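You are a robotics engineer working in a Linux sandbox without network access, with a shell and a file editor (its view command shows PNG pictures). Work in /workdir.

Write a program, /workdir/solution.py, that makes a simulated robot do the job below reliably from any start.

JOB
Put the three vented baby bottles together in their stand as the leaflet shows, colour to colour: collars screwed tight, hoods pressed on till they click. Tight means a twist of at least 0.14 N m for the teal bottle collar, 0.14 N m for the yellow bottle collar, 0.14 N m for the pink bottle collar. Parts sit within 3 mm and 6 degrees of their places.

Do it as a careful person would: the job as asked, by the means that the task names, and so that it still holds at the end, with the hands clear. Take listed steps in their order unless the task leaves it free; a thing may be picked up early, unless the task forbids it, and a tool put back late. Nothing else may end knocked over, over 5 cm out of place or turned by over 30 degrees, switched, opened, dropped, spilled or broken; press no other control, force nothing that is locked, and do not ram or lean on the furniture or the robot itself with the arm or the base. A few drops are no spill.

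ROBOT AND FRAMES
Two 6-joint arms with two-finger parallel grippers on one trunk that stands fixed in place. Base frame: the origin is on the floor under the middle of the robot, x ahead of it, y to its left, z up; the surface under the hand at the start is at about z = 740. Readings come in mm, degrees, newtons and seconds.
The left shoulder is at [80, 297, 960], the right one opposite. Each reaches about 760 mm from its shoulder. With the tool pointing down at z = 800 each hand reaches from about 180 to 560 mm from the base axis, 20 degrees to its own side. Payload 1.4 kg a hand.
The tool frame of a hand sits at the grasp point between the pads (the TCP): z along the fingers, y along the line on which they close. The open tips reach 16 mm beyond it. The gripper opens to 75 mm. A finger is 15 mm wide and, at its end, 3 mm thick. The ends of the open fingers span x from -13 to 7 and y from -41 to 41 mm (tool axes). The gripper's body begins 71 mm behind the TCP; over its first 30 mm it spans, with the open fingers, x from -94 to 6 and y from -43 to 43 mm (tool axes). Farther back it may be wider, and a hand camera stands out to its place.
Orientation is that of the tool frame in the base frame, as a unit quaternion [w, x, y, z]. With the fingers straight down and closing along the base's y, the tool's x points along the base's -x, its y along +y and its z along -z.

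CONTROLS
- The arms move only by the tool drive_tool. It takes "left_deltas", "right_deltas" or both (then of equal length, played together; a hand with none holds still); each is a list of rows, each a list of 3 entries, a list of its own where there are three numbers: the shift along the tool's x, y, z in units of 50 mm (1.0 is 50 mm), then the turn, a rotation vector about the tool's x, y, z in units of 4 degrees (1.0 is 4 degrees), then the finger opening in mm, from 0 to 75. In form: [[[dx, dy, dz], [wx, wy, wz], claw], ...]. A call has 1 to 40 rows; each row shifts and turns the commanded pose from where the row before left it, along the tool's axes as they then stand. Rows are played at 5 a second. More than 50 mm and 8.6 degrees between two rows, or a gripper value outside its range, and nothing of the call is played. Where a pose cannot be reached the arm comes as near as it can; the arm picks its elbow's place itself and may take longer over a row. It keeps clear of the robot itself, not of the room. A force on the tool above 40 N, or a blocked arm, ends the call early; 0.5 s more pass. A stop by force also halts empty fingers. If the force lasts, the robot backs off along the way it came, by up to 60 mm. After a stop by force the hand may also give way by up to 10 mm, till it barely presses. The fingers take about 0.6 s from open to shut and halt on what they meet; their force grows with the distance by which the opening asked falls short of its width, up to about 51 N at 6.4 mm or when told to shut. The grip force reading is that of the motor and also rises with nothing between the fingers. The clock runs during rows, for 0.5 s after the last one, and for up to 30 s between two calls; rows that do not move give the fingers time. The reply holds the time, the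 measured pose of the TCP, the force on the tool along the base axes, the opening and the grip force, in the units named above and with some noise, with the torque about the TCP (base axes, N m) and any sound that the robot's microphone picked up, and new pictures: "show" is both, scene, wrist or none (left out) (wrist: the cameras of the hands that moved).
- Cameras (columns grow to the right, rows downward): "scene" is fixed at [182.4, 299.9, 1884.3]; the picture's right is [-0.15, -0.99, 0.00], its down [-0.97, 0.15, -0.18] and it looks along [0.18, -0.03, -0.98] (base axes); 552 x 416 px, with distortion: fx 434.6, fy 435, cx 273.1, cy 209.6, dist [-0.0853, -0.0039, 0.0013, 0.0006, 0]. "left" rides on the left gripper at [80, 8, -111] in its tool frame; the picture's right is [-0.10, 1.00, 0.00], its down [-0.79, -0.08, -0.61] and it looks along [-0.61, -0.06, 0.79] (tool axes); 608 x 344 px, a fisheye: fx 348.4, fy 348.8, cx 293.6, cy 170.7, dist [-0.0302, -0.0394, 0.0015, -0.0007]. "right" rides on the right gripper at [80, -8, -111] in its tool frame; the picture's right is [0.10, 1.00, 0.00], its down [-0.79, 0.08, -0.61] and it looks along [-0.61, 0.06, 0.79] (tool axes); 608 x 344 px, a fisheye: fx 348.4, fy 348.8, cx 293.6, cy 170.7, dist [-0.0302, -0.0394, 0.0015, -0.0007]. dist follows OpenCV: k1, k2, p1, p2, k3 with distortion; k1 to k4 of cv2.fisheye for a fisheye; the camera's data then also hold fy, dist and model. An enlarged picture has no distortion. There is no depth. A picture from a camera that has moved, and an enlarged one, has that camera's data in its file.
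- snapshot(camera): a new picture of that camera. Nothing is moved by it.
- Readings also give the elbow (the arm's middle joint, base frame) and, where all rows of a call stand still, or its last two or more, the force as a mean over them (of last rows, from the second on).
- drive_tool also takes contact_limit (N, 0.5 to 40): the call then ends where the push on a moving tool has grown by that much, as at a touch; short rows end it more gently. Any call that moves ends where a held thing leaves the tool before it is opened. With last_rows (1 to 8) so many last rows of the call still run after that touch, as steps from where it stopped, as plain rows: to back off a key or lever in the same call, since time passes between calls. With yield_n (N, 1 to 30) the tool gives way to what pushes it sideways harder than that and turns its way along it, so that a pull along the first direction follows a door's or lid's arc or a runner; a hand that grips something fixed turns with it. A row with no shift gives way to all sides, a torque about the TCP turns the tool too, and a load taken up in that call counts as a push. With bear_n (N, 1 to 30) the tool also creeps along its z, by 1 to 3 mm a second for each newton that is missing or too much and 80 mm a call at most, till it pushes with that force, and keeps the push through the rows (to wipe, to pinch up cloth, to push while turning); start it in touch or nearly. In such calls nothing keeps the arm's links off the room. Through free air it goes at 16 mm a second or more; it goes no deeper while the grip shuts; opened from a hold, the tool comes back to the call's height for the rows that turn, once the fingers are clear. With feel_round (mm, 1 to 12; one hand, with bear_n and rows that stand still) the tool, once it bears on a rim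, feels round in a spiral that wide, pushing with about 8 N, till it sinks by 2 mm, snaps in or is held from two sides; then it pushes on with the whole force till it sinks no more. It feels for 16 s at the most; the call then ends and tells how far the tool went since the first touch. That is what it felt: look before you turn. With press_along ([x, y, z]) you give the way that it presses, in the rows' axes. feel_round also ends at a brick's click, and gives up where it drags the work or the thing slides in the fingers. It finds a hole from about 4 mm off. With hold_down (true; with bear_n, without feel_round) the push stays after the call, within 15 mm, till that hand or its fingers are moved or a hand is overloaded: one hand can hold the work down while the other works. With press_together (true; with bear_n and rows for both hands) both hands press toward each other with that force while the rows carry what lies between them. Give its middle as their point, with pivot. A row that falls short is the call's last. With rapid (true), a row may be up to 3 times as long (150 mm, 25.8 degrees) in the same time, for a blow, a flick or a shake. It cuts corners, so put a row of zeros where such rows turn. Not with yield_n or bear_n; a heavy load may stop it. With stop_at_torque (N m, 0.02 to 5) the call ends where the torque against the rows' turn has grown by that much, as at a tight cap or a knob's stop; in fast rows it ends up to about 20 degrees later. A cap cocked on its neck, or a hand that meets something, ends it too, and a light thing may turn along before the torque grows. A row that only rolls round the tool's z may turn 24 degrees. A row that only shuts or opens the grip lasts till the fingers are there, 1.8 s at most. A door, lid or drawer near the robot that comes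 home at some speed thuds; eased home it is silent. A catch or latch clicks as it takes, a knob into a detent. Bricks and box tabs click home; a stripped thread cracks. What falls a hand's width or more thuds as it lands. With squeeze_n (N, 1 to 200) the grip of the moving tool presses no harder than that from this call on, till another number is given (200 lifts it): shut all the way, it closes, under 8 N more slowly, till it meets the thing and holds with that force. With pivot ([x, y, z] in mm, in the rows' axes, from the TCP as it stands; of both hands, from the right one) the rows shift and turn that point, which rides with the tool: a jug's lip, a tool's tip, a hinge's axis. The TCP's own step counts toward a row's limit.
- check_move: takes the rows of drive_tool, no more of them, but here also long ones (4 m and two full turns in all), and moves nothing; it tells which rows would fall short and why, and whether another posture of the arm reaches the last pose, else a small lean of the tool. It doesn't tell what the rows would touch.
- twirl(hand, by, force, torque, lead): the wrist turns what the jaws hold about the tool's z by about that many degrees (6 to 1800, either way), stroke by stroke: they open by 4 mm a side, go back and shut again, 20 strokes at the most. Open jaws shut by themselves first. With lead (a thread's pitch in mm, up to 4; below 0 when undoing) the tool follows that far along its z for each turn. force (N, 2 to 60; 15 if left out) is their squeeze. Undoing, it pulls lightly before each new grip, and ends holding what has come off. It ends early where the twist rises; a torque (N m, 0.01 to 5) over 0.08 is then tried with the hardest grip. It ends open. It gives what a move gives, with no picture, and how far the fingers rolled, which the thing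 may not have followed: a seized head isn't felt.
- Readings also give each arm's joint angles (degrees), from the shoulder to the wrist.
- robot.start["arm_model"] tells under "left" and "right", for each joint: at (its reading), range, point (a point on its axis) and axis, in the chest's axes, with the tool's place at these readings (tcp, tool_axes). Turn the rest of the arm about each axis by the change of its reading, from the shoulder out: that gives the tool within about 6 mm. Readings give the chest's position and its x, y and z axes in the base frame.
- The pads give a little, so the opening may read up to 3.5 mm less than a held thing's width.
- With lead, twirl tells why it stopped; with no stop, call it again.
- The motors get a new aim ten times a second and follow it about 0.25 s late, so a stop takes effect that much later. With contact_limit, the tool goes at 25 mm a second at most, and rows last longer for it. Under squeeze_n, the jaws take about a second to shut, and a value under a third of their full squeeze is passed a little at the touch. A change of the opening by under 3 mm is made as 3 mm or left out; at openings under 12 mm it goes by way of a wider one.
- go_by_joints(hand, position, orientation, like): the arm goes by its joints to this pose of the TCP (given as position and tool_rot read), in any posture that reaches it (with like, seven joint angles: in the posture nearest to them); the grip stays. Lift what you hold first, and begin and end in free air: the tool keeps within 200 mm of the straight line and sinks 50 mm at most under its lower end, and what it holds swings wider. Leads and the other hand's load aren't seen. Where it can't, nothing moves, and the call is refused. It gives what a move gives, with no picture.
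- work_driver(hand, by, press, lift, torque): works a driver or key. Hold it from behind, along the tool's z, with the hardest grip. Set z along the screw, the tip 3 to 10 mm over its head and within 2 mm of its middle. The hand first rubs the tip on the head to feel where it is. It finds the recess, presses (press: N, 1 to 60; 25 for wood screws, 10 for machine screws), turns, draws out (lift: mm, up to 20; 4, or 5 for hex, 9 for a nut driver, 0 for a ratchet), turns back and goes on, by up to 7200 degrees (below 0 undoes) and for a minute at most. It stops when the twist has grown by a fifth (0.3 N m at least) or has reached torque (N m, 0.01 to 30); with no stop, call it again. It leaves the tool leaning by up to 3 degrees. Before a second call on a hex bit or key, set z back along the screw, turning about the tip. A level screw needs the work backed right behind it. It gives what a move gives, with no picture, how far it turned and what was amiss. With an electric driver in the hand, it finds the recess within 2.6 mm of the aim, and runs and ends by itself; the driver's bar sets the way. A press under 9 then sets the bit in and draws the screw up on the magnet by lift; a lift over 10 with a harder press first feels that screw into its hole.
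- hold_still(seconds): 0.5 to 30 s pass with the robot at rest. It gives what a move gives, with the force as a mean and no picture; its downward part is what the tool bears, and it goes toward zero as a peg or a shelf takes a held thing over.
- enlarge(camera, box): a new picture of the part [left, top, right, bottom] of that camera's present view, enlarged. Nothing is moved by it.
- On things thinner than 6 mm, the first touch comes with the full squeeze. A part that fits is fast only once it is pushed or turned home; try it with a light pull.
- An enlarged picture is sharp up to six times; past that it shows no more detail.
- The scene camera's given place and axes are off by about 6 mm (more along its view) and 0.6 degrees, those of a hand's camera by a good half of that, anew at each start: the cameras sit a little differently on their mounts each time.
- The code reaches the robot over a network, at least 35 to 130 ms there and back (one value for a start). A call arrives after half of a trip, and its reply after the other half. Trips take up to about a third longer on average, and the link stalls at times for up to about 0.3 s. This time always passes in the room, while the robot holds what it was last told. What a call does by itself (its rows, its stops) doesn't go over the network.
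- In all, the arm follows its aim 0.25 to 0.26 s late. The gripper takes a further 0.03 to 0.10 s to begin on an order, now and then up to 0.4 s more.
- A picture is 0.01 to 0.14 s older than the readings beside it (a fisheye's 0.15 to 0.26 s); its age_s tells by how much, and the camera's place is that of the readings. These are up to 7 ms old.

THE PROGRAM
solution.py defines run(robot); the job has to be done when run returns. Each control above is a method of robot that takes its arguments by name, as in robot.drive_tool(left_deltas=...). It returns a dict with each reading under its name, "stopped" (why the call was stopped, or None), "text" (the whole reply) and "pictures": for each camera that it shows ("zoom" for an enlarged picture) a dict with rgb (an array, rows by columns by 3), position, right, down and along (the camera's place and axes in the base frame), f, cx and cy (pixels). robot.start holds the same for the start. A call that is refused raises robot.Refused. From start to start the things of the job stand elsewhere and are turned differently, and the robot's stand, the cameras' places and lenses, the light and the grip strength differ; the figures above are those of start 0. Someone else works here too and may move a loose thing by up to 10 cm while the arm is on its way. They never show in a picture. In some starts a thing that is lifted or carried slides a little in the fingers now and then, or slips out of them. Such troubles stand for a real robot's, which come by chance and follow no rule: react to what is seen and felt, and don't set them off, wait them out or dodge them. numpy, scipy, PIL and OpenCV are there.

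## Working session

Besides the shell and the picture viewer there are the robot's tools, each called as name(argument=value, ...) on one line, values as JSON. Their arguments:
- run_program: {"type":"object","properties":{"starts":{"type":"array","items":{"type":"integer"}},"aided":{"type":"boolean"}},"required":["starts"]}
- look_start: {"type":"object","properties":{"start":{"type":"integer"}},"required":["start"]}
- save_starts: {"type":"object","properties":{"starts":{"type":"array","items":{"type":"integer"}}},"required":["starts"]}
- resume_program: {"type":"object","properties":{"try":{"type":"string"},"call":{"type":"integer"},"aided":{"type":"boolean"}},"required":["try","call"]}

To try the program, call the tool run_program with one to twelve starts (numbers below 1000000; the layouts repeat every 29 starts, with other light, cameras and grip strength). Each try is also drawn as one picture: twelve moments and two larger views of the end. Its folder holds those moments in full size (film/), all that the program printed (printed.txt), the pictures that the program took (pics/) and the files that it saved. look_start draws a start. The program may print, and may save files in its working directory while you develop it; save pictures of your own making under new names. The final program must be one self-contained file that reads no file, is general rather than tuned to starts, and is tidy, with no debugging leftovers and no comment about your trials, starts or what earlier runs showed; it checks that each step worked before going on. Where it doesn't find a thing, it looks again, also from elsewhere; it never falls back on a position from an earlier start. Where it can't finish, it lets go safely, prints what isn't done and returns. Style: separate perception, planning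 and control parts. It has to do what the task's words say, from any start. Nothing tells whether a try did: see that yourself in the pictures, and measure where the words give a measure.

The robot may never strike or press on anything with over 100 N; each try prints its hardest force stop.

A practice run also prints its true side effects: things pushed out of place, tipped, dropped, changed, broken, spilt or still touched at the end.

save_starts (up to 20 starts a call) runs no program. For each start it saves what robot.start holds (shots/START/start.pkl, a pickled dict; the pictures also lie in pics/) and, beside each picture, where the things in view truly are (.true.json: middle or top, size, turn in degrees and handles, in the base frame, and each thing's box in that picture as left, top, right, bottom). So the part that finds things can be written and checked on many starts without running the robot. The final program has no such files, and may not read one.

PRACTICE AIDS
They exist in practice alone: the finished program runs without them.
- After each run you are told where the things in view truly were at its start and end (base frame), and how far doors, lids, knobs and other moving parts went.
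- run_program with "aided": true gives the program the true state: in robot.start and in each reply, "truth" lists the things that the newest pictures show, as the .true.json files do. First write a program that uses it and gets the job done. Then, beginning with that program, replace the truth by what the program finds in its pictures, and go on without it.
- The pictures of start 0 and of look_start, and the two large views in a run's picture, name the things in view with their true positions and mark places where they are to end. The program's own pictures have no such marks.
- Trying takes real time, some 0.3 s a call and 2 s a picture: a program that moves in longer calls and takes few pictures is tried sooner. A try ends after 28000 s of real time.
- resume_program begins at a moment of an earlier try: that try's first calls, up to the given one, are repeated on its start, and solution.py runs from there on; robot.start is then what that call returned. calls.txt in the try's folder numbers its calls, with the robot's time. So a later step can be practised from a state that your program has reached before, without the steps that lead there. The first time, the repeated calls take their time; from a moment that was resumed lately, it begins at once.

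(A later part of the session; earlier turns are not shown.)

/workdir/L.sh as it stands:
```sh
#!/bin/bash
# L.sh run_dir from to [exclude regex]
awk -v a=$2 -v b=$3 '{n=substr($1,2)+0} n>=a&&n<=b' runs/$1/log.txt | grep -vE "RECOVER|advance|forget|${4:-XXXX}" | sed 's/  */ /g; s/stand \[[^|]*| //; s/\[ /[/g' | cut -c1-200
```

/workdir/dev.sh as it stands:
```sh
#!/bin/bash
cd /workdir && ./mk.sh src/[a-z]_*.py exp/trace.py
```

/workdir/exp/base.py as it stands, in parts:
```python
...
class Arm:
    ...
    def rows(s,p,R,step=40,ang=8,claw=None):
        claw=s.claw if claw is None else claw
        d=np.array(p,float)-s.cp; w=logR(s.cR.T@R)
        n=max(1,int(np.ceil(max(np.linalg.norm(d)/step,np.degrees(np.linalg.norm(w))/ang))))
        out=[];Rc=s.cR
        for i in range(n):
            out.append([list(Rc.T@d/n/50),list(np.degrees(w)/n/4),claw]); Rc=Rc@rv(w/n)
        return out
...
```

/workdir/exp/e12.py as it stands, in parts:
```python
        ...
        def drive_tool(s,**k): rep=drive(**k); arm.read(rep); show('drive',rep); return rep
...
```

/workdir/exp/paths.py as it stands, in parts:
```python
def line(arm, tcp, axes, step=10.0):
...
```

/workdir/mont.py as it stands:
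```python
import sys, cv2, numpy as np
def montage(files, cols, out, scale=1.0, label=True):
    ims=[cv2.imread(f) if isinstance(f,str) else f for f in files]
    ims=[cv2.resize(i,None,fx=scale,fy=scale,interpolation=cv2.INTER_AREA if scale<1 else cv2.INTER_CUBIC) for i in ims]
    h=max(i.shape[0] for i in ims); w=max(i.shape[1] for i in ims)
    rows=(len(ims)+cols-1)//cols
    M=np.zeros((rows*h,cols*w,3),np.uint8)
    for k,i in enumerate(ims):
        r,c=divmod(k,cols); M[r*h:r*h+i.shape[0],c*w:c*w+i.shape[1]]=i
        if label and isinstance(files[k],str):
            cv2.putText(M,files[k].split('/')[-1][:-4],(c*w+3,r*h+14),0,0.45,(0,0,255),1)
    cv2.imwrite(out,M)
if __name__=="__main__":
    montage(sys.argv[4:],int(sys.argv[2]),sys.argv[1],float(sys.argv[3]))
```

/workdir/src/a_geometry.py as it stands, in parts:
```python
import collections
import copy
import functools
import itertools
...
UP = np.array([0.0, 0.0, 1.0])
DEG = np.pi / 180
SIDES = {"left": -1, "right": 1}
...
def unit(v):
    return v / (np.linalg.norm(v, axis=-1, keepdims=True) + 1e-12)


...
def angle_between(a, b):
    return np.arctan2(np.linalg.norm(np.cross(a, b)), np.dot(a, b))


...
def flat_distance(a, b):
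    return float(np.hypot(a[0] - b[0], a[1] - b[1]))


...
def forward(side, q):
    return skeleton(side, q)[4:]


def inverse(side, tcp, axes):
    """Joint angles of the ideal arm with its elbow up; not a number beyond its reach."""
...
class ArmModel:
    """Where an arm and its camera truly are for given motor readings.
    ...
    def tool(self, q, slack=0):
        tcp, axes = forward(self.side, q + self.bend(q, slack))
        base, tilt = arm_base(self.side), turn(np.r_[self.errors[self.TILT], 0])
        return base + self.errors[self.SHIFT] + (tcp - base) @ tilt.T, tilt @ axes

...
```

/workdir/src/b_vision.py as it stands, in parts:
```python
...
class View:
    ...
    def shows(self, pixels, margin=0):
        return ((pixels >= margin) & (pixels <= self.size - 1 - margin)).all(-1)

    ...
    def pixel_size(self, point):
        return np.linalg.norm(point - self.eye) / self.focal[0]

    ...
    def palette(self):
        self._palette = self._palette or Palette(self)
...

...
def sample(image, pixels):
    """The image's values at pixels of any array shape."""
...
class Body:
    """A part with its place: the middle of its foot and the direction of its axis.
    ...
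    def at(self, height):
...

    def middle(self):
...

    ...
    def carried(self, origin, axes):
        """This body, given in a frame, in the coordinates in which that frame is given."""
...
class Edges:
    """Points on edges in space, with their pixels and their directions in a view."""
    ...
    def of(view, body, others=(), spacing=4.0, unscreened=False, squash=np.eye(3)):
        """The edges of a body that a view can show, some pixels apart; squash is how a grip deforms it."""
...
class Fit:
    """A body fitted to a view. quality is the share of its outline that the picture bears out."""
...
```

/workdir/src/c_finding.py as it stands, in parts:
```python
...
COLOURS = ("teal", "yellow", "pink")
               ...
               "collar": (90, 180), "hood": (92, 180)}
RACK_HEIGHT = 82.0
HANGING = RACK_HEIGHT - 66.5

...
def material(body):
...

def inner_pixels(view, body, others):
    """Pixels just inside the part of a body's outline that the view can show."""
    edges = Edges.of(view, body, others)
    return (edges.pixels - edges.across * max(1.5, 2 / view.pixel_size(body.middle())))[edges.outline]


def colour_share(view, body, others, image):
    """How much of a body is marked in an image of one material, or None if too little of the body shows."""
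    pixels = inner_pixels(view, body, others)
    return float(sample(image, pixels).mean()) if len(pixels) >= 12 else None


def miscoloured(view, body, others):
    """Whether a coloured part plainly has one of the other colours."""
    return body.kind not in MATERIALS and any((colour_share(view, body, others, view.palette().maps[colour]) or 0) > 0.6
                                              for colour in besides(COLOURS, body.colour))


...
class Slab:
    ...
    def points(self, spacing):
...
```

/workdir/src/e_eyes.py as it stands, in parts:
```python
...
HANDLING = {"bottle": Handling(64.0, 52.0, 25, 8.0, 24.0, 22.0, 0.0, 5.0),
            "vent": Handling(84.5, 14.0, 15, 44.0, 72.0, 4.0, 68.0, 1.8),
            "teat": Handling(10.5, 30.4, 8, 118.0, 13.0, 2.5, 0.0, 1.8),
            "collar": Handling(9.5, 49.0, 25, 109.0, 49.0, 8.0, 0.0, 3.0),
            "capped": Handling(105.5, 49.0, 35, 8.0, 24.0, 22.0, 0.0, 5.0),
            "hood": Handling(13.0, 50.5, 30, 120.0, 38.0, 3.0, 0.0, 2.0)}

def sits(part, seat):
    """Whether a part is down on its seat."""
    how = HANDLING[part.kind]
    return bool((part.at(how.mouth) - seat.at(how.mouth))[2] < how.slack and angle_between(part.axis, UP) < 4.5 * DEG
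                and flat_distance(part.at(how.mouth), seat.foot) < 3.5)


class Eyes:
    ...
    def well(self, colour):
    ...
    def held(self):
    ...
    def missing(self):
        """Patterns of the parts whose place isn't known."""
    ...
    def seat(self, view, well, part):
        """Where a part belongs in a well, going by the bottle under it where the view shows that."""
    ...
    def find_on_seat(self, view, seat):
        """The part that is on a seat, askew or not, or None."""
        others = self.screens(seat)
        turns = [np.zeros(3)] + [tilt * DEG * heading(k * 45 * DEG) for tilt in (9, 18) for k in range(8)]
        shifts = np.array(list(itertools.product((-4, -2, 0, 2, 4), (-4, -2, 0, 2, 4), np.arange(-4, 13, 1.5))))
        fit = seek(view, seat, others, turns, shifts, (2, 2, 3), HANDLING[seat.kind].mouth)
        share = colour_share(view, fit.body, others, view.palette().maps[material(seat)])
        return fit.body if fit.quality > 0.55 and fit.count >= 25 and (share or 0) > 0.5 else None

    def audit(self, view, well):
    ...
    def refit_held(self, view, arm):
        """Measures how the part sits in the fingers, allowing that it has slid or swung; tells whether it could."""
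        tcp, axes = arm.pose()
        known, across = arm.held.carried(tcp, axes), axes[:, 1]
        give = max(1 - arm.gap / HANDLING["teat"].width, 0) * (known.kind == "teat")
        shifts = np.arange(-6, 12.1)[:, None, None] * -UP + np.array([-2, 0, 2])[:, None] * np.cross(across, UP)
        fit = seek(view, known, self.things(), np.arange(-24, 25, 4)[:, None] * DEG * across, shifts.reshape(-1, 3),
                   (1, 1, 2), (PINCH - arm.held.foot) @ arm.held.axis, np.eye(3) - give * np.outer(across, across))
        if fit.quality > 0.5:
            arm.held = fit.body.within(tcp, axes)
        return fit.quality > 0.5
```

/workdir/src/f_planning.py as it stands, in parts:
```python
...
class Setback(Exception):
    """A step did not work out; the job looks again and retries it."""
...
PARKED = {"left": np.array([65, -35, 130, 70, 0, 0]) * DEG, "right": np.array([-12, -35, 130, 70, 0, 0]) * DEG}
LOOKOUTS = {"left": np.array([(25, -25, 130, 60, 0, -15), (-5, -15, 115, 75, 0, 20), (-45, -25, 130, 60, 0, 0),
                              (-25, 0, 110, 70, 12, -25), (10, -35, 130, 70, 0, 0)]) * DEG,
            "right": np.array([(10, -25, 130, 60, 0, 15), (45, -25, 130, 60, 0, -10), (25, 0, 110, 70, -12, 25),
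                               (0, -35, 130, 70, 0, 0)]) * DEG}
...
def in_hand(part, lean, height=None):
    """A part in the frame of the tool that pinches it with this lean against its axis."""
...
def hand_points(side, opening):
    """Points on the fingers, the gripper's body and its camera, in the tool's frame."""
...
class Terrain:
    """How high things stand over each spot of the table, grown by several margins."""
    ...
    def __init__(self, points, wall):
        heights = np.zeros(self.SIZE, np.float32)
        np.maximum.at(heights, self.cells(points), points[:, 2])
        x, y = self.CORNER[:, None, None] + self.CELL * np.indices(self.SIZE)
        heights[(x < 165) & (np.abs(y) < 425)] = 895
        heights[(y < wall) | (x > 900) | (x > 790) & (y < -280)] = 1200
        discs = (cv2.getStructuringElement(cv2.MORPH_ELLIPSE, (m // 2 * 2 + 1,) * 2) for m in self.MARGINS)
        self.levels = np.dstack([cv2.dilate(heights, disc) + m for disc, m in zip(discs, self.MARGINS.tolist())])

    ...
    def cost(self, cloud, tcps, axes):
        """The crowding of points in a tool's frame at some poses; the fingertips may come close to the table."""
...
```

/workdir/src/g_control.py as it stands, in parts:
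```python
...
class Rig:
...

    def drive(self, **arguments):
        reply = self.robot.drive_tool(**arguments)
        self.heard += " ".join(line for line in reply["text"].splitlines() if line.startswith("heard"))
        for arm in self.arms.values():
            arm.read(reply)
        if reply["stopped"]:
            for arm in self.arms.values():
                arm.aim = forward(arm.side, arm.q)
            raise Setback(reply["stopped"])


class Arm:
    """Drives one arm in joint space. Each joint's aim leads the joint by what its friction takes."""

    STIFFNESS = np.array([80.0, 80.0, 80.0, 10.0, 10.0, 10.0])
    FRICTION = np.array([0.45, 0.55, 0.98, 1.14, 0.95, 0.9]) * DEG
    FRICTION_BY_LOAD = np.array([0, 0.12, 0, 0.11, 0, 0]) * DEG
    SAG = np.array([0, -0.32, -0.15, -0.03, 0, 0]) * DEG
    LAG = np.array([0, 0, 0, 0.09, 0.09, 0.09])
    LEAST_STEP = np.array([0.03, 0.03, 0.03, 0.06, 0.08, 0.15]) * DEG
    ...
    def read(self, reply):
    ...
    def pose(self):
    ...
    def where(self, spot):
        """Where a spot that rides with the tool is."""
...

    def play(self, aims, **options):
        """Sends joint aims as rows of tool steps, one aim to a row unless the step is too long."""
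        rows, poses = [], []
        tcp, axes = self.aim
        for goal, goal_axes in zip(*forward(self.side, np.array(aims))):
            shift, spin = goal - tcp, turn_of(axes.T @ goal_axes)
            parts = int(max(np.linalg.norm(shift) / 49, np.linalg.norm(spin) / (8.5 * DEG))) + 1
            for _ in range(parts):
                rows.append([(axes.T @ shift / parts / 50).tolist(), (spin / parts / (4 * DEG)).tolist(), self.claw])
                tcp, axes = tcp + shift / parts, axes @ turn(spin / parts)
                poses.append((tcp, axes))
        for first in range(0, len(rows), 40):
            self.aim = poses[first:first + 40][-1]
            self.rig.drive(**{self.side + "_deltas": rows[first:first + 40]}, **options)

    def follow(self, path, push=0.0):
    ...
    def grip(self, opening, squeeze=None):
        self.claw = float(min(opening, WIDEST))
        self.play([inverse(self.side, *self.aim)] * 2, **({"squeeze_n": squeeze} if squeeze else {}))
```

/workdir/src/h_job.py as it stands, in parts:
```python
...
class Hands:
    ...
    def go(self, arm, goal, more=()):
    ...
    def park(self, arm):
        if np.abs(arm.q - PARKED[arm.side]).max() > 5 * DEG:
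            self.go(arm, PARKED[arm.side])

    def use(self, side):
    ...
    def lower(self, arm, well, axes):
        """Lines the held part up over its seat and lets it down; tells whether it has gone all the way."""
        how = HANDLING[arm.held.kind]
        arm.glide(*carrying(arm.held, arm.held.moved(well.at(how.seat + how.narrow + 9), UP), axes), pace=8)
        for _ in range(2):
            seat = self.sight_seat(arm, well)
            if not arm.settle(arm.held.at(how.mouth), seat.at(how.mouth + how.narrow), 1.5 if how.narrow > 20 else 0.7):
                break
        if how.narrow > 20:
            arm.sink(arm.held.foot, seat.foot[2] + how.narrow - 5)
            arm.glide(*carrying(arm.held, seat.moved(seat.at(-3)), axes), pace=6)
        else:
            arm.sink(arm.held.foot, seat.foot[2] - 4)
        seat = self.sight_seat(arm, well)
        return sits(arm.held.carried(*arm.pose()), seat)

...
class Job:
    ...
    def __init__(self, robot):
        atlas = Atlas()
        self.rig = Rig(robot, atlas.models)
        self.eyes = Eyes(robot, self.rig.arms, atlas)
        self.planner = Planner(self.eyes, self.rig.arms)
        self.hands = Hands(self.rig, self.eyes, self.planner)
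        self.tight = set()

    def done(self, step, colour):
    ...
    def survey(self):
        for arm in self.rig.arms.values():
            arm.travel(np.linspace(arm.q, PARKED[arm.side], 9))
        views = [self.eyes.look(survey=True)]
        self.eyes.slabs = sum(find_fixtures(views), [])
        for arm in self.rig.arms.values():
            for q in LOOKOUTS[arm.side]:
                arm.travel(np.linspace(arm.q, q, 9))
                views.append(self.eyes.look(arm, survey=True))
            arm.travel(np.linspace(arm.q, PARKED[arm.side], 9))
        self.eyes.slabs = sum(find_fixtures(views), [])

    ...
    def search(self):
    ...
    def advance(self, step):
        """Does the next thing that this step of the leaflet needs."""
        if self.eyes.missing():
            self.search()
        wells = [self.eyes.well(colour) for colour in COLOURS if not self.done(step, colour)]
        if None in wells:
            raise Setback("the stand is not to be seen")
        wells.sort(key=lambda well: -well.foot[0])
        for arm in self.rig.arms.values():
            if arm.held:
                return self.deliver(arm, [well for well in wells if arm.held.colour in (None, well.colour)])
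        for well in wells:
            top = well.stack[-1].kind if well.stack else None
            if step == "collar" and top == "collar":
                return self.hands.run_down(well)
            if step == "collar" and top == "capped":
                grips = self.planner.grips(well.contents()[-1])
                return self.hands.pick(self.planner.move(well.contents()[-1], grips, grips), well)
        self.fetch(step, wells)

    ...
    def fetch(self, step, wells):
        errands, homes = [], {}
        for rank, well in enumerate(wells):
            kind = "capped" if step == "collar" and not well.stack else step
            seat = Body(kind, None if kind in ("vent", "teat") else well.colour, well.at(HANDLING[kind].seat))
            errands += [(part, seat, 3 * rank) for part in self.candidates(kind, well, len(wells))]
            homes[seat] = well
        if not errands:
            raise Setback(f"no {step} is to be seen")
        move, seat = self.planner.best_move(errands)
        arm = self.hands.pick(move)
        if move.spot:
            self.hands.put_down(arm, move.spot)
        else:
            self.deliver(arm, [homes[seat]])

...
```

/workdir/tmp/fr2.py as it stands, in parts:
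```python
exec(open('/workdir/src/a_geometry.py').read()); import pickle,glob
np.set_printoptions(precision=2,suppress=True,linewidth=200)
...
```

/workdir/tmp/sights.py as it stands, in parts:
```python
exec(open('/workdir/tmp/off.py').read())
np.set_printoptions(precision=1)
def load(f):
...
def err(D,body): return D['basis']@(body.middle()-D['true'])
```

```bash
cd /workdir && cut -c1-600 runs/031_start12/log.txt; python3 - <<'E'
import pickle,collections,re
M=pickle.load(open('/workdir/runs/031_start12/map.pkl','rb'))
print(collections.Counter(re.sub(r'[\d.]+','N',t)[:170] for _,_,t in M).most_common(6))
E
```

```text
drive ["left hand out of reach, approached as far as the arm can: row 9 (row 9: the arm would meet the robot's body; short by 16.0 mm and 0.0 degrees)", "left joints allow a turn about the tool's z of: [10.0, -20.0]"] None q [  1.  -49.4 130.4  81.3   0.2   1.2]
still ["left joints allow a turn about the tool's z of: [10.0, -20.0]"] None q [  1.  -49.5 130.4  81.3   0.2   1.2]
gbj [] None q [  1.  -49.4 130.4  81.3   0.4   1.3]
drive ["left joints allow a turn about the tool's z of: [120.0, -120.0]"] None q [ -0.3  -5.  100.3  59.8  -0.2  -0.1]
[('every row is in reach', 168), ("left hand would fall short: row N, N (row N: the arm would meet the robot's body; short by N mm and N degrees; no clear posture reaches the last pose from here)", 33), ("left hand would fall short: row N (row N: the arm would meet the robot's body; short by N mm and N degrees; no clear posture reaches the last pose from here; it does with", 27), ("left hand would fall short: row N, N, N (row N: the arm would meet the robot's body; short by N mm and N degrees; no clear posture reaches the last pose from here)", 15), ("left hand would fall short: row N (row N: the arm would meet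 the robot's body; short by N mm and N degrees; no clear posture reaches the last pose from here)", 8), ("left hand would fall short: row N, N (row N: the arm would meet the robot's body; short by N mm and N degrees; no clear posture reaches the last pose from here; it does w", 5)]
```

```bash
cd /workdir && cat > tmp/t11.py <<'E'
exec(open('/workdir/tmp/off.py').read())
M=pickle.load(open('/workdir/runs/031_start12/map.pkl','rb')); Q=[];bad=[]
for q0,q,t in M:
    path=np.linspace(q0,q,7)[1:]; m=re.search(r'short: row (\d+)',t); k=int(m.group(1)) if m else 7
    if m and "robot's body" not in t: print(t[:200]); continue
    for i in range(min(k,6)): Q.append(path[i]); bad.append(i+1==k)
Q=np.array(Q); bad=np.array(bad); H=hand_points('left',75); tcp,ax=forward('left',Q); P=tcp[:,None]+H@ax.swapaxes(1,2)
d_plat=np.linalg.norm(np.maximum(np.stack([P[...,0]-165,np.abs(P[...,1])-425,P[...,2]-895],-1),0),axis=-1).min(1)
for top in (960,1000,1040,1080):
    d=np.hypot(np.hypot(P[...,0]-60,P[...,1]-300),np.maximum(P[...,2]-top,0)).min(1)
    m=bad&(d_plat>15); print(top,'bad',np.sort(d[m])[-8:],'good',np.sort(d[~bad])[:8])
d=np.hypot(np.hypot(P[...,0]-60,P[...,1]-300),np.maximum(P[...,2]-1000,0)).min(1)
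print('plat: bad',np.sort(d_plat[bad&(d>70)])[-10:],'good',np.sort(d_plat[~bad])[:10])
for i in np.where(bad&(d>55)&(d_plat>15))[0]: print(Q[i]/DEG,d[i].round(),d_plat[i].round())
for s in SIDES: print(s,forward(s,PARKED[s])[0],[forward(s,q)[0].round() for q in LOOKOUTS[s]])
E
python3 tmp/t11.py
```

```text
left hand would fall short: row 5, 6 (row 5: the arm can't take that pose from this posture; short by 45.0 mm and 8.0 degrees; no clear posture reaches the last pose from here; it does with the tool t
left hand would fall short: row 6 (row 6: the arm can't take that pose from this posture; short by 102.0 mm and 20.0 degrees; another posture of the arm reaches the last pose)
left hand would fall short: row 5, 6 (row 5: the arm can't take that pose from this posture; short by 49.0 mm and 13.0 degrees; another posture of the arm reaches the last pose)
left hand would fall short: row 6 (row 6: joint 4 at its end (1 is at the shoulder); short by 19.0 mm and 3.0 degrees; another posture of the arm reaches the last pose)
960 bad [53.75 54.97 55.47 57.37 59.76 65.57 66.14 70.36] good [42.29 57.96 58.2  61.21 61.95 62.15 62.72 62.77]
1000 bad [40.8  42.01 48.68 49.18 51.43 54.97 57.37 59.76] good [37.32 39.08 41.33 42.2  42.29 43.72 47.05 49.13]
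1040 bad [39.25 41.25 42.01 48.68 49.18 54.97 57.37 59.76] good [ 7.71 11.   17.67 25.55 26.11 29.43 30.13 31.89]
1080 bad [39.25 41.25 42.01 47.08 48.68 49.18 57.37 59.76] good [ 1.09  1.83  3.91  4.09 14.96 16.11 17.61 21.47]
plat: bad [0.   0.   0.   0.   0.   0.   0.   0.   0.   7.13] good [0. 0. 0. 0. 0. 0. 0. 0. 0. 0.]
[ 11.78 -39.87 150.78  32.33  -3.54 -17.56] 57.0 49.0
[ 24.45 -25.92 146.3   70.13  26.69 -65.53] 60.0 16.0
left [118.14 424.68 971.17] [array([230., 366., 951.]), array([244., 299., 989.]), array([187., 173., 950.]), array([247., 155., 964.]), array([195., 324., 971.])]
right [ 194.56 -328.6   971.17] [array([ 237., -257.,  951.]), array([ 193., -177.,  950.]), array([ 247., -155.,  964.]), array([ 198., -300.,  971.])]
```

```bash
cd /workdir && python3 - <<'E'
p='src/c_finding.py'; s=open(p).read()
old=s[s.index("def inner_pixels("):s.index("def miscoloured(")]
new='''def colour_share(view, body, others, image):
    """How much of a body, just inside its outline, is marked in an image; None if too little of it shows."""
    edges = Edges.of(view, body, others)
    pixels = edges.pixels - edges.across * max(1.5, 2 / view.pixel_size(body.middle()))
    pixels = pixels[edges.outline & ((edges.points - body.foot) @ body.axis < SHOULDER)]
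    return float(sample(image, pixels).mean()) if len(pixels) >= 12 else None


'''
s=s.replace(old,new).replace("RACK_HEIGHT = 82.0\n","SHOULDER = 92.0\nRACK_HEIGHT = 82.0\n")
open(p,'w').write(s)

p='src/e_eyes.py'; s=open(p).read()
s=s.replace('''        share = colour_share(view, fit.body, others, view.palette().maps[material(seat)])
        return fit.body if fit.quality > 0.55 and fit.count >= 25 and (share or 0) > 0.5 else None
''','''        coloured = (colour_share(view, fit.body, others, view.palette().maps[material(seat)]) or 0) > 0.5
        return fit.body if fit.quality > (0.55 if coloured else 0.75) and fit.count >= 25 else None
''')
s=s.replace("np.arange(-24, 25, 4)[:, None]","np.arange(-50, 51, 5)[:, None]")
s=s.replace('''def sits(part, seat):
    """Whether a part is down on its seat."""
    how = HANDLING[part.kind]
    return bool((part.at(how.mouth) - seat.at(how.mouth))[2] < how.slack and angle_between(part.axis, UP) < 4.5 * DEG
                and flat_distance(part.at(how.mouth), seat.foot) < 3.5)
''','''def sits(part, seat, squeezed=False):
    """Whether a part is down on its seat. A squeezed teat stays a little above it until it is let go."""
    how = HANDLING[part.kind]
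    above, aside = (part.at(how.mouth) - seat.at(how.mouth))[2], flat_distance(part.at(how.mouth), seat.foot)
    hovers = squeezed and part.kind == "teat" and above < 4 and aside < 1.3
    return bool((hovers or above < how.slack and aside < 3.5) and angle_between(part.axis, UP) < 4.5 * DEG)
''')
open(p,'w').write(s)

p='src/f_planning.py'; s=open(p).read()
s=s.replace("        heights[(y < wall)","        heights[np.hypot(x - 60, np.abs(y) - 300) < 62] = 1010\n        heights[(y < wall)")
s=s.replace('''LOOKOUTS = {''','''WAITING = {"left": np.array([25, -12, 108, 72, 0, 0]) * DEG, "right": np.array([-5, -12, 108, 72, 0, 0]) * DEG}
LOOKOUTS = {''')
open(p,'w').write(s)

p='src/g_control.py'; s=open(p).read()
old=s[s.index("    def drive(self"):s.index("class Arm:")]
new='''    def drive(self, arm, rows, **options):
        try:
            reply = self.robot.drive_tool(**{arm.side + "_deltas": rows}, **options)
        except self.robot.Refused as refusal:
            raise Setback("a move was refused") from refusal
        self.heard += " ".join(line for line in reply["text"].splitlines() if line.startswith("heard"))
        for each in self.arms.values():
            each.read(reply)
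        if reply["stopped"] or "out of reach" in reply["text"]:
            self.aim_anew(reply)
            raise Setback(reply["stopped"] or "the arm can't get there")

    def aim_anew(self, reply):
        """After a call that has ended early, the rows go on from where the hands are."""
        for side, arm in self.arms.items():
            if reply["stopped"] or f"{side} hand out of reach" in reply["text"]:
                arm.aim = forward(side, arm.q)
            if f"{side} hand out of reach" in reply["text"]:
                with contextlib.suppress(self.robot.Refused):
                    arm.read(self.robot.go_by_joints(hand=side, position=reply[side + "_position"],
                                                     orientation=reply[side + "_tool_rot"]))


'''
s=s.replace(old,new)
s=s.replace('''            self.aim = poses[first:first + 40][-1]
            self.rig.drive(**{self.side + "_deltas": rows[first:first + 40]}, **options)
''','''            self.rig.drive(self, rows[first:first + 40])
            self.aim = poses[first:first + 40][-1]
''').replace("def play(self, aims, **options):","def play(self, aims):")
s=s.replace('''        self.play([inverse(self.side, *self.aim)] * 2, **({"squeeze_n": squeeze} if squeeze else {}))''',
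'''        self.rig.drive(self, [[[0, 0, 0], [0, 0, 0], self.claw]] * 2, **({"squeeze_n": squeeze} if squeeze else {}))''')
open(p,'w').write(s)
p='src/a_geometry.py'; s=open(p).read(); s=s.replace("import copy\n","import contextlib\nimport copy\n"); open(p,'w').write(s)

p='src/h_job.py'; s=open(p).read()
s=s.replace('''        if np.abs(arm.q - PARKED[arm.side]).max() > 5 * DEG:
            self.go(arm, PARKED[arm.side])
''','''        goal = (WAITING if arm.held else PARKED)[arm.side]
        if np.abs(arm.q - goal).max() > 5 * DEG:
            self.go(arm, goal)
''')
s=s.replace("return sits(arm.held.carried(*arm.pose()), seat)","return sits(arm.held.carried(*arm.pose()), seat, squeezed=True)")
s=s.replace('''        for arm in self.rig.arms.values():
            for q in LOOKOUTS[arm.side]:
                yield arm, q
''','''        for arm in self.rig.arms.values():
            for q in [WAITING[arm.side]] if arm.held else LOOKOUTS[arm.side]:
                yield arm, q
''')
s=s.replace('''        if self.eyes.missing():
            self.search()
        wells = [self.eyes.well(colour) for colour in COLOURS if not self.done(step, colour)]
        if None in wells:
            raise Setback("the stand is not to be seen")
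''','''        if len(self.eyes.missing()) > self.unfound:
            self.search()
        self.unfound = len(self.eyes.missing())
        wells = [self.eyes.well(colour) for colour in COLOURS if not self.done(step, colour)]
        if None in wells:
            self.unfound = 0
            raise Setback("the stand is not to be seen")
''')
s=s.replace('''        if not errands:
            raise''','''        if not errands:
            self.unfound = 0
            raise''')
s=s.replace("        self.tight = set()\n","        self.tight, self.unfound = set(), 0\n")
open(p,'w').write(s)
E
cat >> tmp/t11.py <<'E'
T=Terrain(np.zeros((1,3)),-470)
for s in SIDES:
    m=ArmModel(s); c=hand_points(s,75); cap=np.vstack([c,in_hand(Body('capped',None,(0,0,0)),15*DEG).points(8)])
    print(s,[T.cost(c,*m.tool(q)) for q in [PARKED[s],*LOOKOUTS[s]]],m.tool(WAITING[s])[0],T.cost(cap,*m.tool(WAITING[s])))
E
python3 tmp/t11.py | tail -2; ./dev.sh
```

```text
left [np.float64(0.0), np.float64(0.25), np.float64(0.0), np.float64(0.25), np.float64(0.0), np.float64(0.0)] [ 260.1   393.63 1010.88] 0.0
right [np.float64(0.0), np.float64(0.25), np.float64(0.25), np.float64(0.0), np.float64(0.0)] [ 280.01 -319.31 1011.16] 0.0
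built 2189
```

run_program(starts=[0,12], aided=true)

```text
start 0: the program ran to its end; ended at 1265 s after 634 calls; force stops 0; side effects: none; picture: runs/032_start0/film.png
truly, at the start (base frame, mm): bottle stand middle [444.0, 245.0, 756.0], turned 85.0 degrees; teal vented bottle middle [423.0, 639.0, 794.0], turned 60.0 degrees; vent tube middle [626.0, 656.0, 783.0], turned 173.0 degrees; latex teat middle [300.0, 27.0, 760.0], turned 37.0 degrees; yellow vented bottle middle [299.0, 465.0, 794.0], turned 74.0 degrees; vent tube middle [582.0, 455.0, 783.0], turned 102.0 degrees; latex teat middle [329.0, 170.0, 760.0], turned -167.0 degrees; pink vented bottle middle [424.0, 497.0, 794.0], turned -78.0 degrees; vent tube middle [335.0, 330.0, 783.0], turned -121.0 degrees; latex teat middle [255.0, 128.0, 760.0], turned 61.0 degrees; teal bottle collar middle [252.0, -136.0, 750.0], turned -161.0 degrees; teal teat hood middle [594.0, 290.0, 762.0], turned -146.0 degrees; yellow bottle collar middle [385.0, 6.0, 750.0], turned -10.0 degrees; yellow teat hood middle [650.0, 23.0, 762.0], turned 76.0 degrees; pink bottle collar middle [436.0, -94.0, 750.0], turned -128.0 degrees; pink teat hood middle [570.0, 56.0, 762.0], turned -10.0 degrees
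truly, at the end (base frame, mm): bottle stand middle [443.0, 245.0, 756.0], turned 85.0 degrees; teal vented bottle middle [435.0, 165.0, 802.0], turned -104.0 degrees; vent tube middle [435.0, 165.0, 827.0], turned 76.0 degrees; latex teat middle [451.0, 324.0, 878.0], turned 13.0 degrees; yellow vented bottle middle [443.0, 245.0, 802.0], turned -79.0 degrees; vent tube middle [444.0, 246.0, 827.0], turned 11.0 degrees; pink vented bottle middle [450.0, 324.0, 802.0], turned -160.0 degrees; vent tube middle [451.0, 324.0, 827.0], turned 177.0 degrees; latex teat middle [443.0, 246.0, 878.0], turned 52.0 degrees; teal bottle collar middle [435.0, 165.0, 855.0], turned -7.0 degrees; teal teat hood middle [435.0, 165.0, 881.0], turned -170.0 degrees; yellow bottle collar middle [443.0, 245.0, 855.0], turned 162.0 degrees; yellow teat hood middle [443.0, 245.0, 881.0], turned 88.0 degrees; pink bottle collar middle [450.0, 324.0, 855.0], turned 36.0 degrees; pink teat hood middle [450.0, 324.0, 881.0], turned 2.0 degrees
All three bottles are put together.

start 12: the program ran to its end; ended at 3446 s after 1712 calls; force stops 0; side effects: none; picture: runs/032_start12/film.png
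truly, at the start (base frame, mm): bottle stand middle [360.0, 34.0, 756.0], turned -177.0 degrees; teal vented bottle middle [344.0, 199.0, 794.0], turned -146.0 degrees; vent tube middle [347.0, 519.0, 783.0], turned 118.0 degrees; latex teat middle [351.0, -292.0, 760.0], turned -161.0 degrees; yellow vented bottle middle [394.0, 435.0, 794.0], turned -116.0 degrees; vent tube middle [529.0, 510.0, 783.0], turned -34.0 degrees; latex teat middle [515.0, -285.0, 760.0], turned 100.0 degrees; pink vented bottle middle [558.0, 250.0, 794.0], turned 53.0 degrees; vent tube middle [362.0, 296.0, 783.0], turned -21.0 degrees; latex teat middle [367.0, -158.0, 760.0], turned 140.0 degrees; teal bottle collar middle [576.0, 123.0, 750.0], turned -27.0 degrees; teal teat hood middle [547.0, -17.0, 762.0], turned -110.0 degrees; yellow bottle collar middle [464.0, 197.0, 750.0], turned 102.0 degrees; yellow teat hood middle [479.0, -133.0, 762.0], turned 89.0 degrees; pink bottle collar middle [385.0, -75.0, 750.0], turned -97.0 degrees; pink teat hood middle [231.0, -192.0, 762.0], turned -9.0 degrees
truly, at the end (base frame, mm): bottle stand middle [362.0, 27.0, 756.0], turned -173.0 degrees; teal vented bottle middle [441.0, 37.0, 802.0], turned 146.0 degrees; vent tube middle [441.0, 38.0, 827.0], turned -11.0 degrees; latex teat middle [581.0, -43.0, 764.0], turned 114.0 degrees; yellow vented bottle middle [363.0, 26.0, 802.0], turned 171.0 degrees; vent tube middle [535.0, -64.0, 765.0], turned 114.0 degrees; latex teat middle [441.0, 38.0, 878.0], turned 67.0 degrees; pink vented bottle middle [511.0, -74.0, 766.0], turned -65.0 degrees; vent tube middle [363.0, 27.0, 827.0], turned -114.0 degrees; latex teat middle [363.0, 27.0, 878.0], turned 102.0 degrees;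 teal bottle collar middle [441.0, 37.0, 855.0], turned 87.0 degrees; teal teat hood middle [441.0, 37.0, 881.0], turned -106.0 degrees; yellow bottle collar middle [363.0, 26.0, 855.0], turned -139.0 degrees; yellow teat hood middle [363.0, 26.0, 881.0], turned 98.0 degrees; pink bottle collar middle [560.0, -53.0, 765.0], turned -66.0 degrees; pink teat hood middle [584.0, -42.0, 765.0], turned -67.0 degrees
Trying again: the pink hood doesn't sit right.
Trying again: the pink hood doesn't click.
Trying again: the pink hood doesn't click.
Trying again: the pink hood doesn't click.
Trying again: the pink hood doesn't click.
Trying again: the pink hood doesn't click.
Trying again: the pink hood doesn't click.
Trying again: the pink hood doesn't click.
Trying again: the pink hood doesn't click.
Trying again: the pink hood doesn't click.
Trying again: the pink hood doesn't click.
Trying again: the pink hood doesn't click.
Trying again: the pink hood doesn't click.
Trying again: the arm can't get there.
Not done: pink hood.
```

```bash
cd /workdir && n=$(grep -m1 "advance hood" runs/032_start0/log.txt | cut -d' ' -f1 | tr -d '#'); ./L.sh 032_start0 $n 9999 "settle|gap" | cut -c1-150; n=$(grep -m1 "advance hood" runs/032_start12/log.txt | cut -d' ' -f1 | tr -d '#'); ./L.sh 032_start12 $n 9999 "settle|gap" | head -60 | cut -c1-170
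```

```text
#546 1116s onseat teal capped q0.80 n168 d [-1.5 0.5 0.3] ax [0.5 -0.1] 
#546 1116s truth: bottle [435 165 802] t0 z748.0 | tube [436 165 827] t0 z784.0 | teat [435 165 878] t0 z858.0 | collar [435 165 855] t0 z844.0
#546 1116s PICK Move(1 left pink hood@[566.6 59. 740.1] lean22 )
#555 1131s INSERT left pink well@[449.1 328.6 739.8]
#559 1140s sight hood lean 22 est [1.4 1.7 51.4] tilt [0. 0.1] ERR [0.5 -0.3 -1.1] truetilt 1 q95
#561 1143s sight hood lean 23 est [-0.9 0.6 7.8] tilt [1.2 -0. ] ERR [0.7 -0.4 -1.7] truetilt 0 q91
#564 1148s sight hood lean 23 est [1.2 0.4 8.4] tilt [0.6 0.4] ERR [0.5 0.5 -1.1] truetilt 1 q90
#566 1151s sight hood lean 24 est [-0.3 0.2 -1.4] tilt [2.9 0.4] ERR [1.9 0.4 -1.9] truetilt 1 q92
#566 1151s lowered True F [-2.1 -0.5 0.8]
#571 1158s [drive_tool] ['heard: snap']
#572 1159s pressed True
#575 1163s onseat pink hood q0.86 n94 d [-0.2 0. -1.9] ax [0. 0.2] 
#575 1163s truth: teat [451 324 878] t0 z858.0 | bottle [450 324 802] t0 z748.0 | tube [451 324 827] t0 z784.0 | collar [450 324 855] t0 z844.0 | hood
#575 1163s PICK Move(2 left yellow hood@[645.9 25.2 740.1] lean45 )
#584 1180s INSERT left yellow well@[441. 248.8 740. ]
#588 1189s locate yellow capped q0.58 n95 d [0.7 -0.3 -0.1] 
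#588 1189s sight hood lean 45 est [-1.5 1.1 51.1] tilt [0.3 -0.7] ERR [-0.1 -1. 0.6] truetilt 0 q80
#590 1192s sight hood lean 44 est [-0.6 0.1 11. ] tilt [-0.4 0.2] ERR [0.3 0.3 -0.5] truetilt 1 q85
#593 1197s sight hood lean 44 est [2.6 -0.1 12.9] tilt [-1.7 0.9] ERR [-0.1 -0.1 -0.6] truetilt 1 q94
#595 1200s sight hood lean 44 est [1.4 0.1 -1.2] tilt [-0. 0.4] ERR [0.4 0.1 -0.7] truetilt 1 q93
#595 1200s lowered True F [-1.1 0.2 2.5]
#600 1206s [drive_tool] ['heard: snap']
#601 1208s pressed True
#604 1212s onseat yellow hood q0.86 n88 d [0.8 -0.3 -3. ] ax [1.4 0.1] 
#604 1212s truth: bottle [443 245 802] t0 z748.0 | tube [444 246 827] t0 z784.0 | teat [443 246 878] t0 z858.0 | collar [443 245 855] t0 z844.0 | hood
#604 1212s PICK Move(1 left teal hood@[592.1 293.3 739.9] lean22 )
#613 1228s INSERT left teal well@[432.9 169.2 739.8]
#617 1236s sight hood lean 21 est [-2.2 4.6 50.3] tilt [-1.2 -0.3] ERR [-0.5 0. 0.8] truetilt 0 q88
#619 1239s sight hood lean 21 est [-0.4 0.4 8.5] tilt [-0.1 0. ] ERR [0.5 -0.1 -1. ] truetilt 1 q84
#622 1244s sight hood lean 21 est [1.3 1.1 9. ] tilt [-0.5 -0.2] ERR [0.7 0.1 -0.5] truetilt 1 q86
#624 1246s sight hood lean 21 est [0.4 -0.3 -0.5] tilt [0. 0.9] ERR [0.5 0.1 -0. ] truetilt 2 q85
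#624 1246s lowered True F [-2.1 0.5 2.4]
#629 1253s [drive_tool] ['heard: snap']
#630 1255s pressed True
#633 1259s onseat teal hood q1.00 n94 d [-0.2 0.4 -1.1] ax [-0.4 0.8] 
#633 1259s truth: bottle [435 165 802] t0 z748.0 | tube [435 165 827] t0 z784.0 | teat [434 166 878] t0 z858.0 | collar [435 165 855] t0 z844.0 | hood
#634 1265s >>> All three bottles are put together.
#586 1228s onseat pink capped q0.77 n175 d [0.5 -0.8 -0.1] ax [0.2 0.3] 
#586 1228s truth: teat [280 29 878] t0 z858.0 | tube [281 29 827] t0 z784.0 | bottle [281 30 802] t0 z748.0 | collar [281 30 855] t0 z844.0
#586 1228s PICK Move(0 right teal hood@[546.8 -18.2 740. ] lean22 )
#601 1259s INSERT right teal well@[439.2 37.4 739.5]
#605 1265s held q [78] d [-1.2 0.6 1.5] ang 2.1 
#605 1265s locate teal capped q0.62 n118 d [0.8 0.6 1. ] 
#605 1265s sight hood lean 23 est [2.1 0.1 52.2] tilt [1.3 0.8] ERR [-0.9 -0.3 -0.3] truetilt 0 q78
#607 1268s sight hood lean 23 est [1.6 -0.6 7.4] tilt [0.1 -1.5] ERR [1. -0.5 -2.1] truetilt 2 q81
#616 1287s sight hood lean 24 est [0.4 0.4 8.1] tilt [1. -1.1] ERR [0.8 -0. -2.4] truetilt 2 q76
#618 1290s held q [71 42 47 47 73] d [-0.3 -0. 0.3] ang 0.5 
#618 1290s sight hood lean 24 est [0.8 0.1 -3.1] tilt [2. -1.7] ERR [2.3 0.1 -2.6] truetilt 1 q74
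#618 1290s lowered True F [-2.1 -2. 0.4]
#622 1295s [drive_tool] ['heard: snap']
#623 1297s pressed True
#626 1301s onseat teal hood q0.91 n98 d [-0.5 -0.3 -1.2] ax [-1. -1.8] 
#626 1301s truth: bottle [439 39 802] t0 z748.0 | tube [440 40 827] t0 z784.0 | teat [439 40 878] t0 z858.0 | collar [439 39 855] t0 z844.0 | hood [439 39 881] t0 z858.0
#626 1301s PICK Move(0 right yellow hood@[477.7 -133.8 740.1] lean22 )
#636 1319s INSERT right yellow well@[360.3 33.1 739.8]
#640 1326s held q [92] d [-0.8 0.3 2.3] ang 1.6 
#640 1326s sight hood lean 23 est [3.1 0.3 49.3] tilt [1.6 -0.6] ERR [0.1 -0.3 -1.2] truetilt 0 q92
#642 1328s sight hood lean 23 est [4.3 -0.7 9.6] tilt [-0.1 -0.6] ERR [1.5 0.4 -2.9] truetilt 2 q82
#647 1338s sight hood lean 23 est [1.9 0.4 9.6] tilt [-0.3 -0.6] ERR [1.8 0.2 -2.9] truetilt 1 q81
#649 1341s held q [73 47 71 45 74] d [-0.5 -0.1 0.2] ang 2.4 
#649 1341s locate yellow capped q0.84 n113 d [-1.6 -1.1 2. ] 
#649 1341s sight hood lean 25 est [0.5 0. -3. ] tilt [3.3 -0.5] ERR [2.3 0.7 -2.6] truetilt 1 q75
#649 1341s lowered True F [-1.9 -0.8 1.2]
#654 1348s [drive_tool] ['heard: snap']
#655 1350s pressed True
#658 1354s locate yellow capped q0.83 n65 d [-1.5 -0.9 2.9] 
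#658 1354s onseat yellow hood q0.84 n95 d [0.6 0.7 -3.6] ax [-0.1 -1.3] 
#658 1354s truth: bottle [360 34 802] t0 z748.0 | tube [361 34 827] t0 z784.0 | teat [361 34 878] t0 z858.0 | collar [360 34 855] t0 z844.0 | hood [360 34 881] t0 z858.0
#658 1354s PICK Move(2 right pink hood@[230.5 -193.3 740.2] lean10 )
#667 1370s INSERT right pink well@[280.2 28.4 739.9]
#671 1379s held q [90] d [-1. 0.6 1.8] ang 1.4 
#671 1379s sight hood lean 9 est [0.3 -0.1 50.1] tilt [0.2 1.8] ERR [0.3 0.6 0.6] truetilt 1 q90
#673 1382s sight hood lean 9 est [-0. -1.6 10.6] tilt [0.5 0.8] ERR [-0.1 0.7 -0.9] truetilt 1 q77
#675 1384s sight hood lean 9 est [-0.2 0.7 -0.9] tilt [-0.1 -0.8] ERR [0.7 1.5 -1.4] truetilt 2 q82
#675 1384s lowered True F [-0.8 -0.8 1. ]
#680 1391s [drive_tool] ['heard: snap']
#681 1392s pressed True
#684 1397s locate pink capped q0.59 n111 d [5.5 2. -0.2] 
#684 1397s onseat pink hood q0.80 n92 d [-4.4 -2.6 -0.5] ax [-4.2 0.2] 
#684 1397s note pink hood@[281.3 28. 859.2] ax[-4.2 0.2 57.1] (3,)
#684 1397s truth: teat [280 29 878] t0 z858.0 | tube [280 29 827] t0 z784.0 | bottle [280 29 802] t0 z748.0 | collar [280 29 855] t0 z844.0 | hood [280 29 881] t0 z858.0
#684 1397s >>> Trying again: the pink hood doesn't sit right.
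#686 1399s PICK Move(0 right pink hood@[281.3 28. 859.2] ax[-4.2 0.2 57.1] lean22 )
#697 1423s INSERT right pink well@[280.4 28.7 739.9]
#701 1429s held q [74 70 70 67 52] d [-0.8 0.4 0.6] ang 3.6 
#701 1429s locate pink capped q0.22 n121 d [6.3 6.8 -0.4] FAILED
#701 1429s sight hood lean 26 est [-0.2 -1.8 48.5] tilt [3.9 -0.2] q75
#703 1432s held q [70 71 67 70 69] d [-0.1 0.1 -0. ] ang 0.7 
#703 1432s locate pink capped q0.41 n119 d [-2.9 -3.3 -3.2] FAILED
#703 1432s sight hood lean 25 est [-0.1 -0.5 8.2] tilt [-0.1 -0.5] ERR [-0.1 -0.7 9.7] truetilt 0 q71
#712 1452s held q [74 59 74 74 44] d [0. -0. 0.1] ang 0.3 
#712 1452s locate pink capped q0.34 n120 d [-4.2 -3.5 -2. ] FAILED
#712 1452s sight hood lean 25 est [0.3 -0.1 7.3] tilt [0.2 -0.7] ERR [-0.5 0.2 9.8] truetilt 0 q75
#722 1474s locate pink capped q0.87 n117 d [-0.4 -1.1 2.3] 
#722 1474s sight hood lean 26 est [1.2 0.2 -3.9] tilt [1.4 -0.5] ERR [0.4 -0.3 -2.4] truetilt 1 q75
#722 1474s lowered True F [-0.5 -0.5 0.8]
#730 1485s pressed False
```

```bash
cd /workdir && ./L.sh 030_start0 143 172 "XX" | cut -c1-170; ./L.sh 030_start0 228 246 | cut -c1-170; cat > tmp/t10.py <<'E'
exec(open('/workdir/tmp/sights.py').read())
R=[]
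for f in sorted(glob.glob('/workdir/runs/032_start*/s0[0-6]*.pkl')):
    D=load(f)
    if D['kind']!='hood' or D['a']['tilt']>6: continue
    y=D['pose'][1][:,1]; g=Body('hood',None,D['true']-22.5*UP); res=[]
    for k in (1,.99,.98,.97,.96,.95):
        F=Fit(D['view'],g,D['others'],(2,2,2),2*DEG,squash=np.eye(3)-(1-k)*np.outer(y,y),pivot=13); res.append((F.quality,err(D,F.body)@D['basis']@unit(g.middle()-D['view'].eye)))
    print(D['name'],'gap',round(D['gap'],1),'lean %.0f'%(np.arccos(-D['before'][1][2])/DEG),'q',(np.array(res)[:,0]*100).astype(int),'depth err',np.array(res)[:,1])
E
python3 tmp/t10.py
```

```text
#146 276s held q [69 74 78 76 75] d [-1.6 0. 2.6] ang 0.9 
#146 276s sight vent lean 21 est [2.4 -1.1 83. ] tilt [-1.1 -0.1] ERR [2.5 0.9 -1.5] truetilt 0 q78
#148 280s sight vent lean 21 est [1.1 -0.8 11. ] tilt [-0.4 0.1] ERR [3.1 0.5 -1.5] truetilt 1 q83
#152 290s settle x4 step mm [-0.5 7.9 -0.2]
#153 290s sight vent lean 21 est [2.2 0.8 11.3] tilt [-1. 0.1] ERR [3.8 -0. -2.2] truetilt 1 q84
#156 297s settle x3 step mm [0.2 7.5 -0.1]
#158 299s sight vent lean 21 est [-0.5 -0.4 1.9] tilt [1.2 -0.3] ERR [3. 0.4 -2.6] truetilt 3 q76
#158 299s lowered False F [-2.1 0.5 2. ]
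#160 302s sight vent lean 21 est [-1. -0.3 13.1] tilt [0.4 0.2] ERR [3.7 0.4 -2.4] truetilt 2 q83
#164 312s settle x4 step mm [0.2 10.2 -0.3]
#165 312s sight vent lean 22 est [2.1 -0.1 14.3] tilt [-0.2 0.1] ERR [3.2 0. -2.2] truetilt 1 q85
#167 314s held q [73 78 73 58 77] d [-0.3 0.1 0.3] ang 0.4 
#167 314s sight vent lean 21 est [-0.7 -0.2 1.7] tilt [1.5 -0.2] ERR [4.6 0.8 -2.8] truetilt 3 q79
#167 314s lowered True F [-1.8 0.9 2.2]
#170 319s onseat vent q0.77 n73 d [-0.1 -0. -0.2] ax [5.5 -0.5] 
#170 319s note vent@[435.6 249.6 785.4] ax[5.5 -0.5 57. ] (3,)
#170 319s truth: bottle [445 245 802] t0 z748.0 | tube [436 246 831] t13 z784.0
#170 319s >>> Trying again: the vent doesn't sit right.
#172 322s PICK Move(0 left vent@[435.6 249.6 785.4] ax[5.5 -0.5 57. ] lean22 )
#228 431s onseat vent q0.84 n73 d [-0.9 0.3 0.2] ax [0. 0.2] 
#228 431s truth: bottle [437 166 802] t0 z748.0 | tube [437 166 827] t0 z784.0
#228 431s PICK Move(0 left teat@[296.6 31.8 740. ] lean15 )
#233 440s FORGOT teat@[296.5 31.8 740. ] in review merit 23.7
#233 440s note teat@[310.8 95.5 740.1] (np.float64(0.7751398440262284),)
#233 440s locate teat q0.00 n87 d [1.7 -5. 0. ] FAILED
#233 440s >>> Trying again: the teat is not to be seen in front of the hand.
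#236 445s PICK Move(0 left teat@[310.7 95.6 740.1] lean15 )
#243 459s settle x1 step mm [1. -0. 0.4]
#245 462s gap 25.8
#246 464s INSERT left pink well@[450.1 328.9 739.9]
start0/0559 gap 49.8 lean 22 q [95 95 91 82 68 67] depth err [ 1.   0.6  0.2 -0.3 -0.8 -1.5]
start0/0561 gap 49.8 lean 22 q [87 86 81 74 66 67] depth err [ 1.3  0.8  0.3 -0.4 -0.9 -0.9]
start0/0564 gap 49.8 lean 23 q [89 80 82 74 65 63] depth err [ 1.   0.3 -0.3 -0.7 -1.1 -1.4]
start0/0566 gap 49.8 lean 23 q [91 85 76 68 64 56] depth err [2.5 2.  1.6 1.1 0.6 0.3]
start0/0588 gap 50.0 lean 45 q [80 77 78 74 68 65] depth err [-0.2 -0.8 -1.6 -2.4 -3.1 -3.3]
start0/0590 gap 50.0 lean 45 q [86 88 79 80 70 66] depth err [ 0.3 -0.4 -0.9 -1.5 -1.9 -2.4]
start0/0593 gap 50.0 lean 44 q [93 91 85 80 80 74] depth err [ 0.  -0.7 -1.6 -2.2 -3.  -3.4]
start0/0595 gap 50.0 lean 44 q [92 92 82 84 75 62] depth err [ 0.5 -0.4 -1.1 -1.8 -2.2 -2.2]
start0/0617 gap 49.8 lean 22 q [88 88 85 81 77 76] depth err [-0.8 -1.2 -1.8 -2.2 -2.8 -3.3]
start0/0619 gap 49.8 lean 21 q [84 84 82 78 72 69] depth err [ 0.9  0.5 -0.1 -0.6 -1.1 -1.6]
start0/0622 gap 49.8 lean 21 q [86 84 85 79 75 71] depth err [ 0.8  0.4 -0.2 -0.7 -1.2 -1.7]
start0/0624 gap 49.8 lean 21 q [84 82 76 72 70 64] depth err [ 0.4 -0.  -0.5 -1.  -1.5 -1.9]
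start12/0605 gap 49.9 lean 21 q [75 74 77 76 74 68] depth err [-0.5 -0.7 -0.9 -1.3 -1.6 -1.8]
start12/0607 gap 49.9 lean 23 q [80 80 77 78 69 64] depth err [ 1.9  1.5  1.   0.5  0.1 -0.3]
start12/0616 gap 49.9 lean 23 q [73 71 69 72 64 62] depth err [ 1.8  1.3  0.9  0.3 -0.2 -0.7]
start12/0618 gap 49.9 lean 24 q [76 72 72 70 61 60] depth err [2.8 2.5 2.1 1.8 1.6 1.4]
start12/0640 gap 49.7 lean 22 q [91 87 74 70 63 56] depth err [ 0.8  0.3 -0.2 -0.6 -1.1 -1.4]
start12/0642 gap 49.7 lean 23 q [82 67 58 66 71 61] depth err [ 2.5 -0.1  0.6 -0.8 -1.1 -1.3]
start12/0647 gap 49.7 lean 23 q [83 80 60 65 63 57] depth err [ 2.8  2.3  1.3  0.4 -0.6 -1. ]
start12/0649 gap 49.7 lean 23 q [70 60 58 56 58 55] depth err [3.2 2.4 1.7 0.9 0.3 0. ]
start12/0671 gap 49.9 lean 10 q [89 87 84 73 69 68] depth err [-0.2 -1.  -1.8 -2.5 -3.5 -4.6]
start12/0673 gap 49.9 lean 9 q [77 77 79 81 79 75] depth err [ 0.7 -0.2 -1.  -1.8 -2.5 -3.3]
start12/0675 gap 49.9 lean 9 q [69 67 69 65 70 70] depth err [ 1.2  0.4 -0.4 -1.6 -2.3 -3. ]
```

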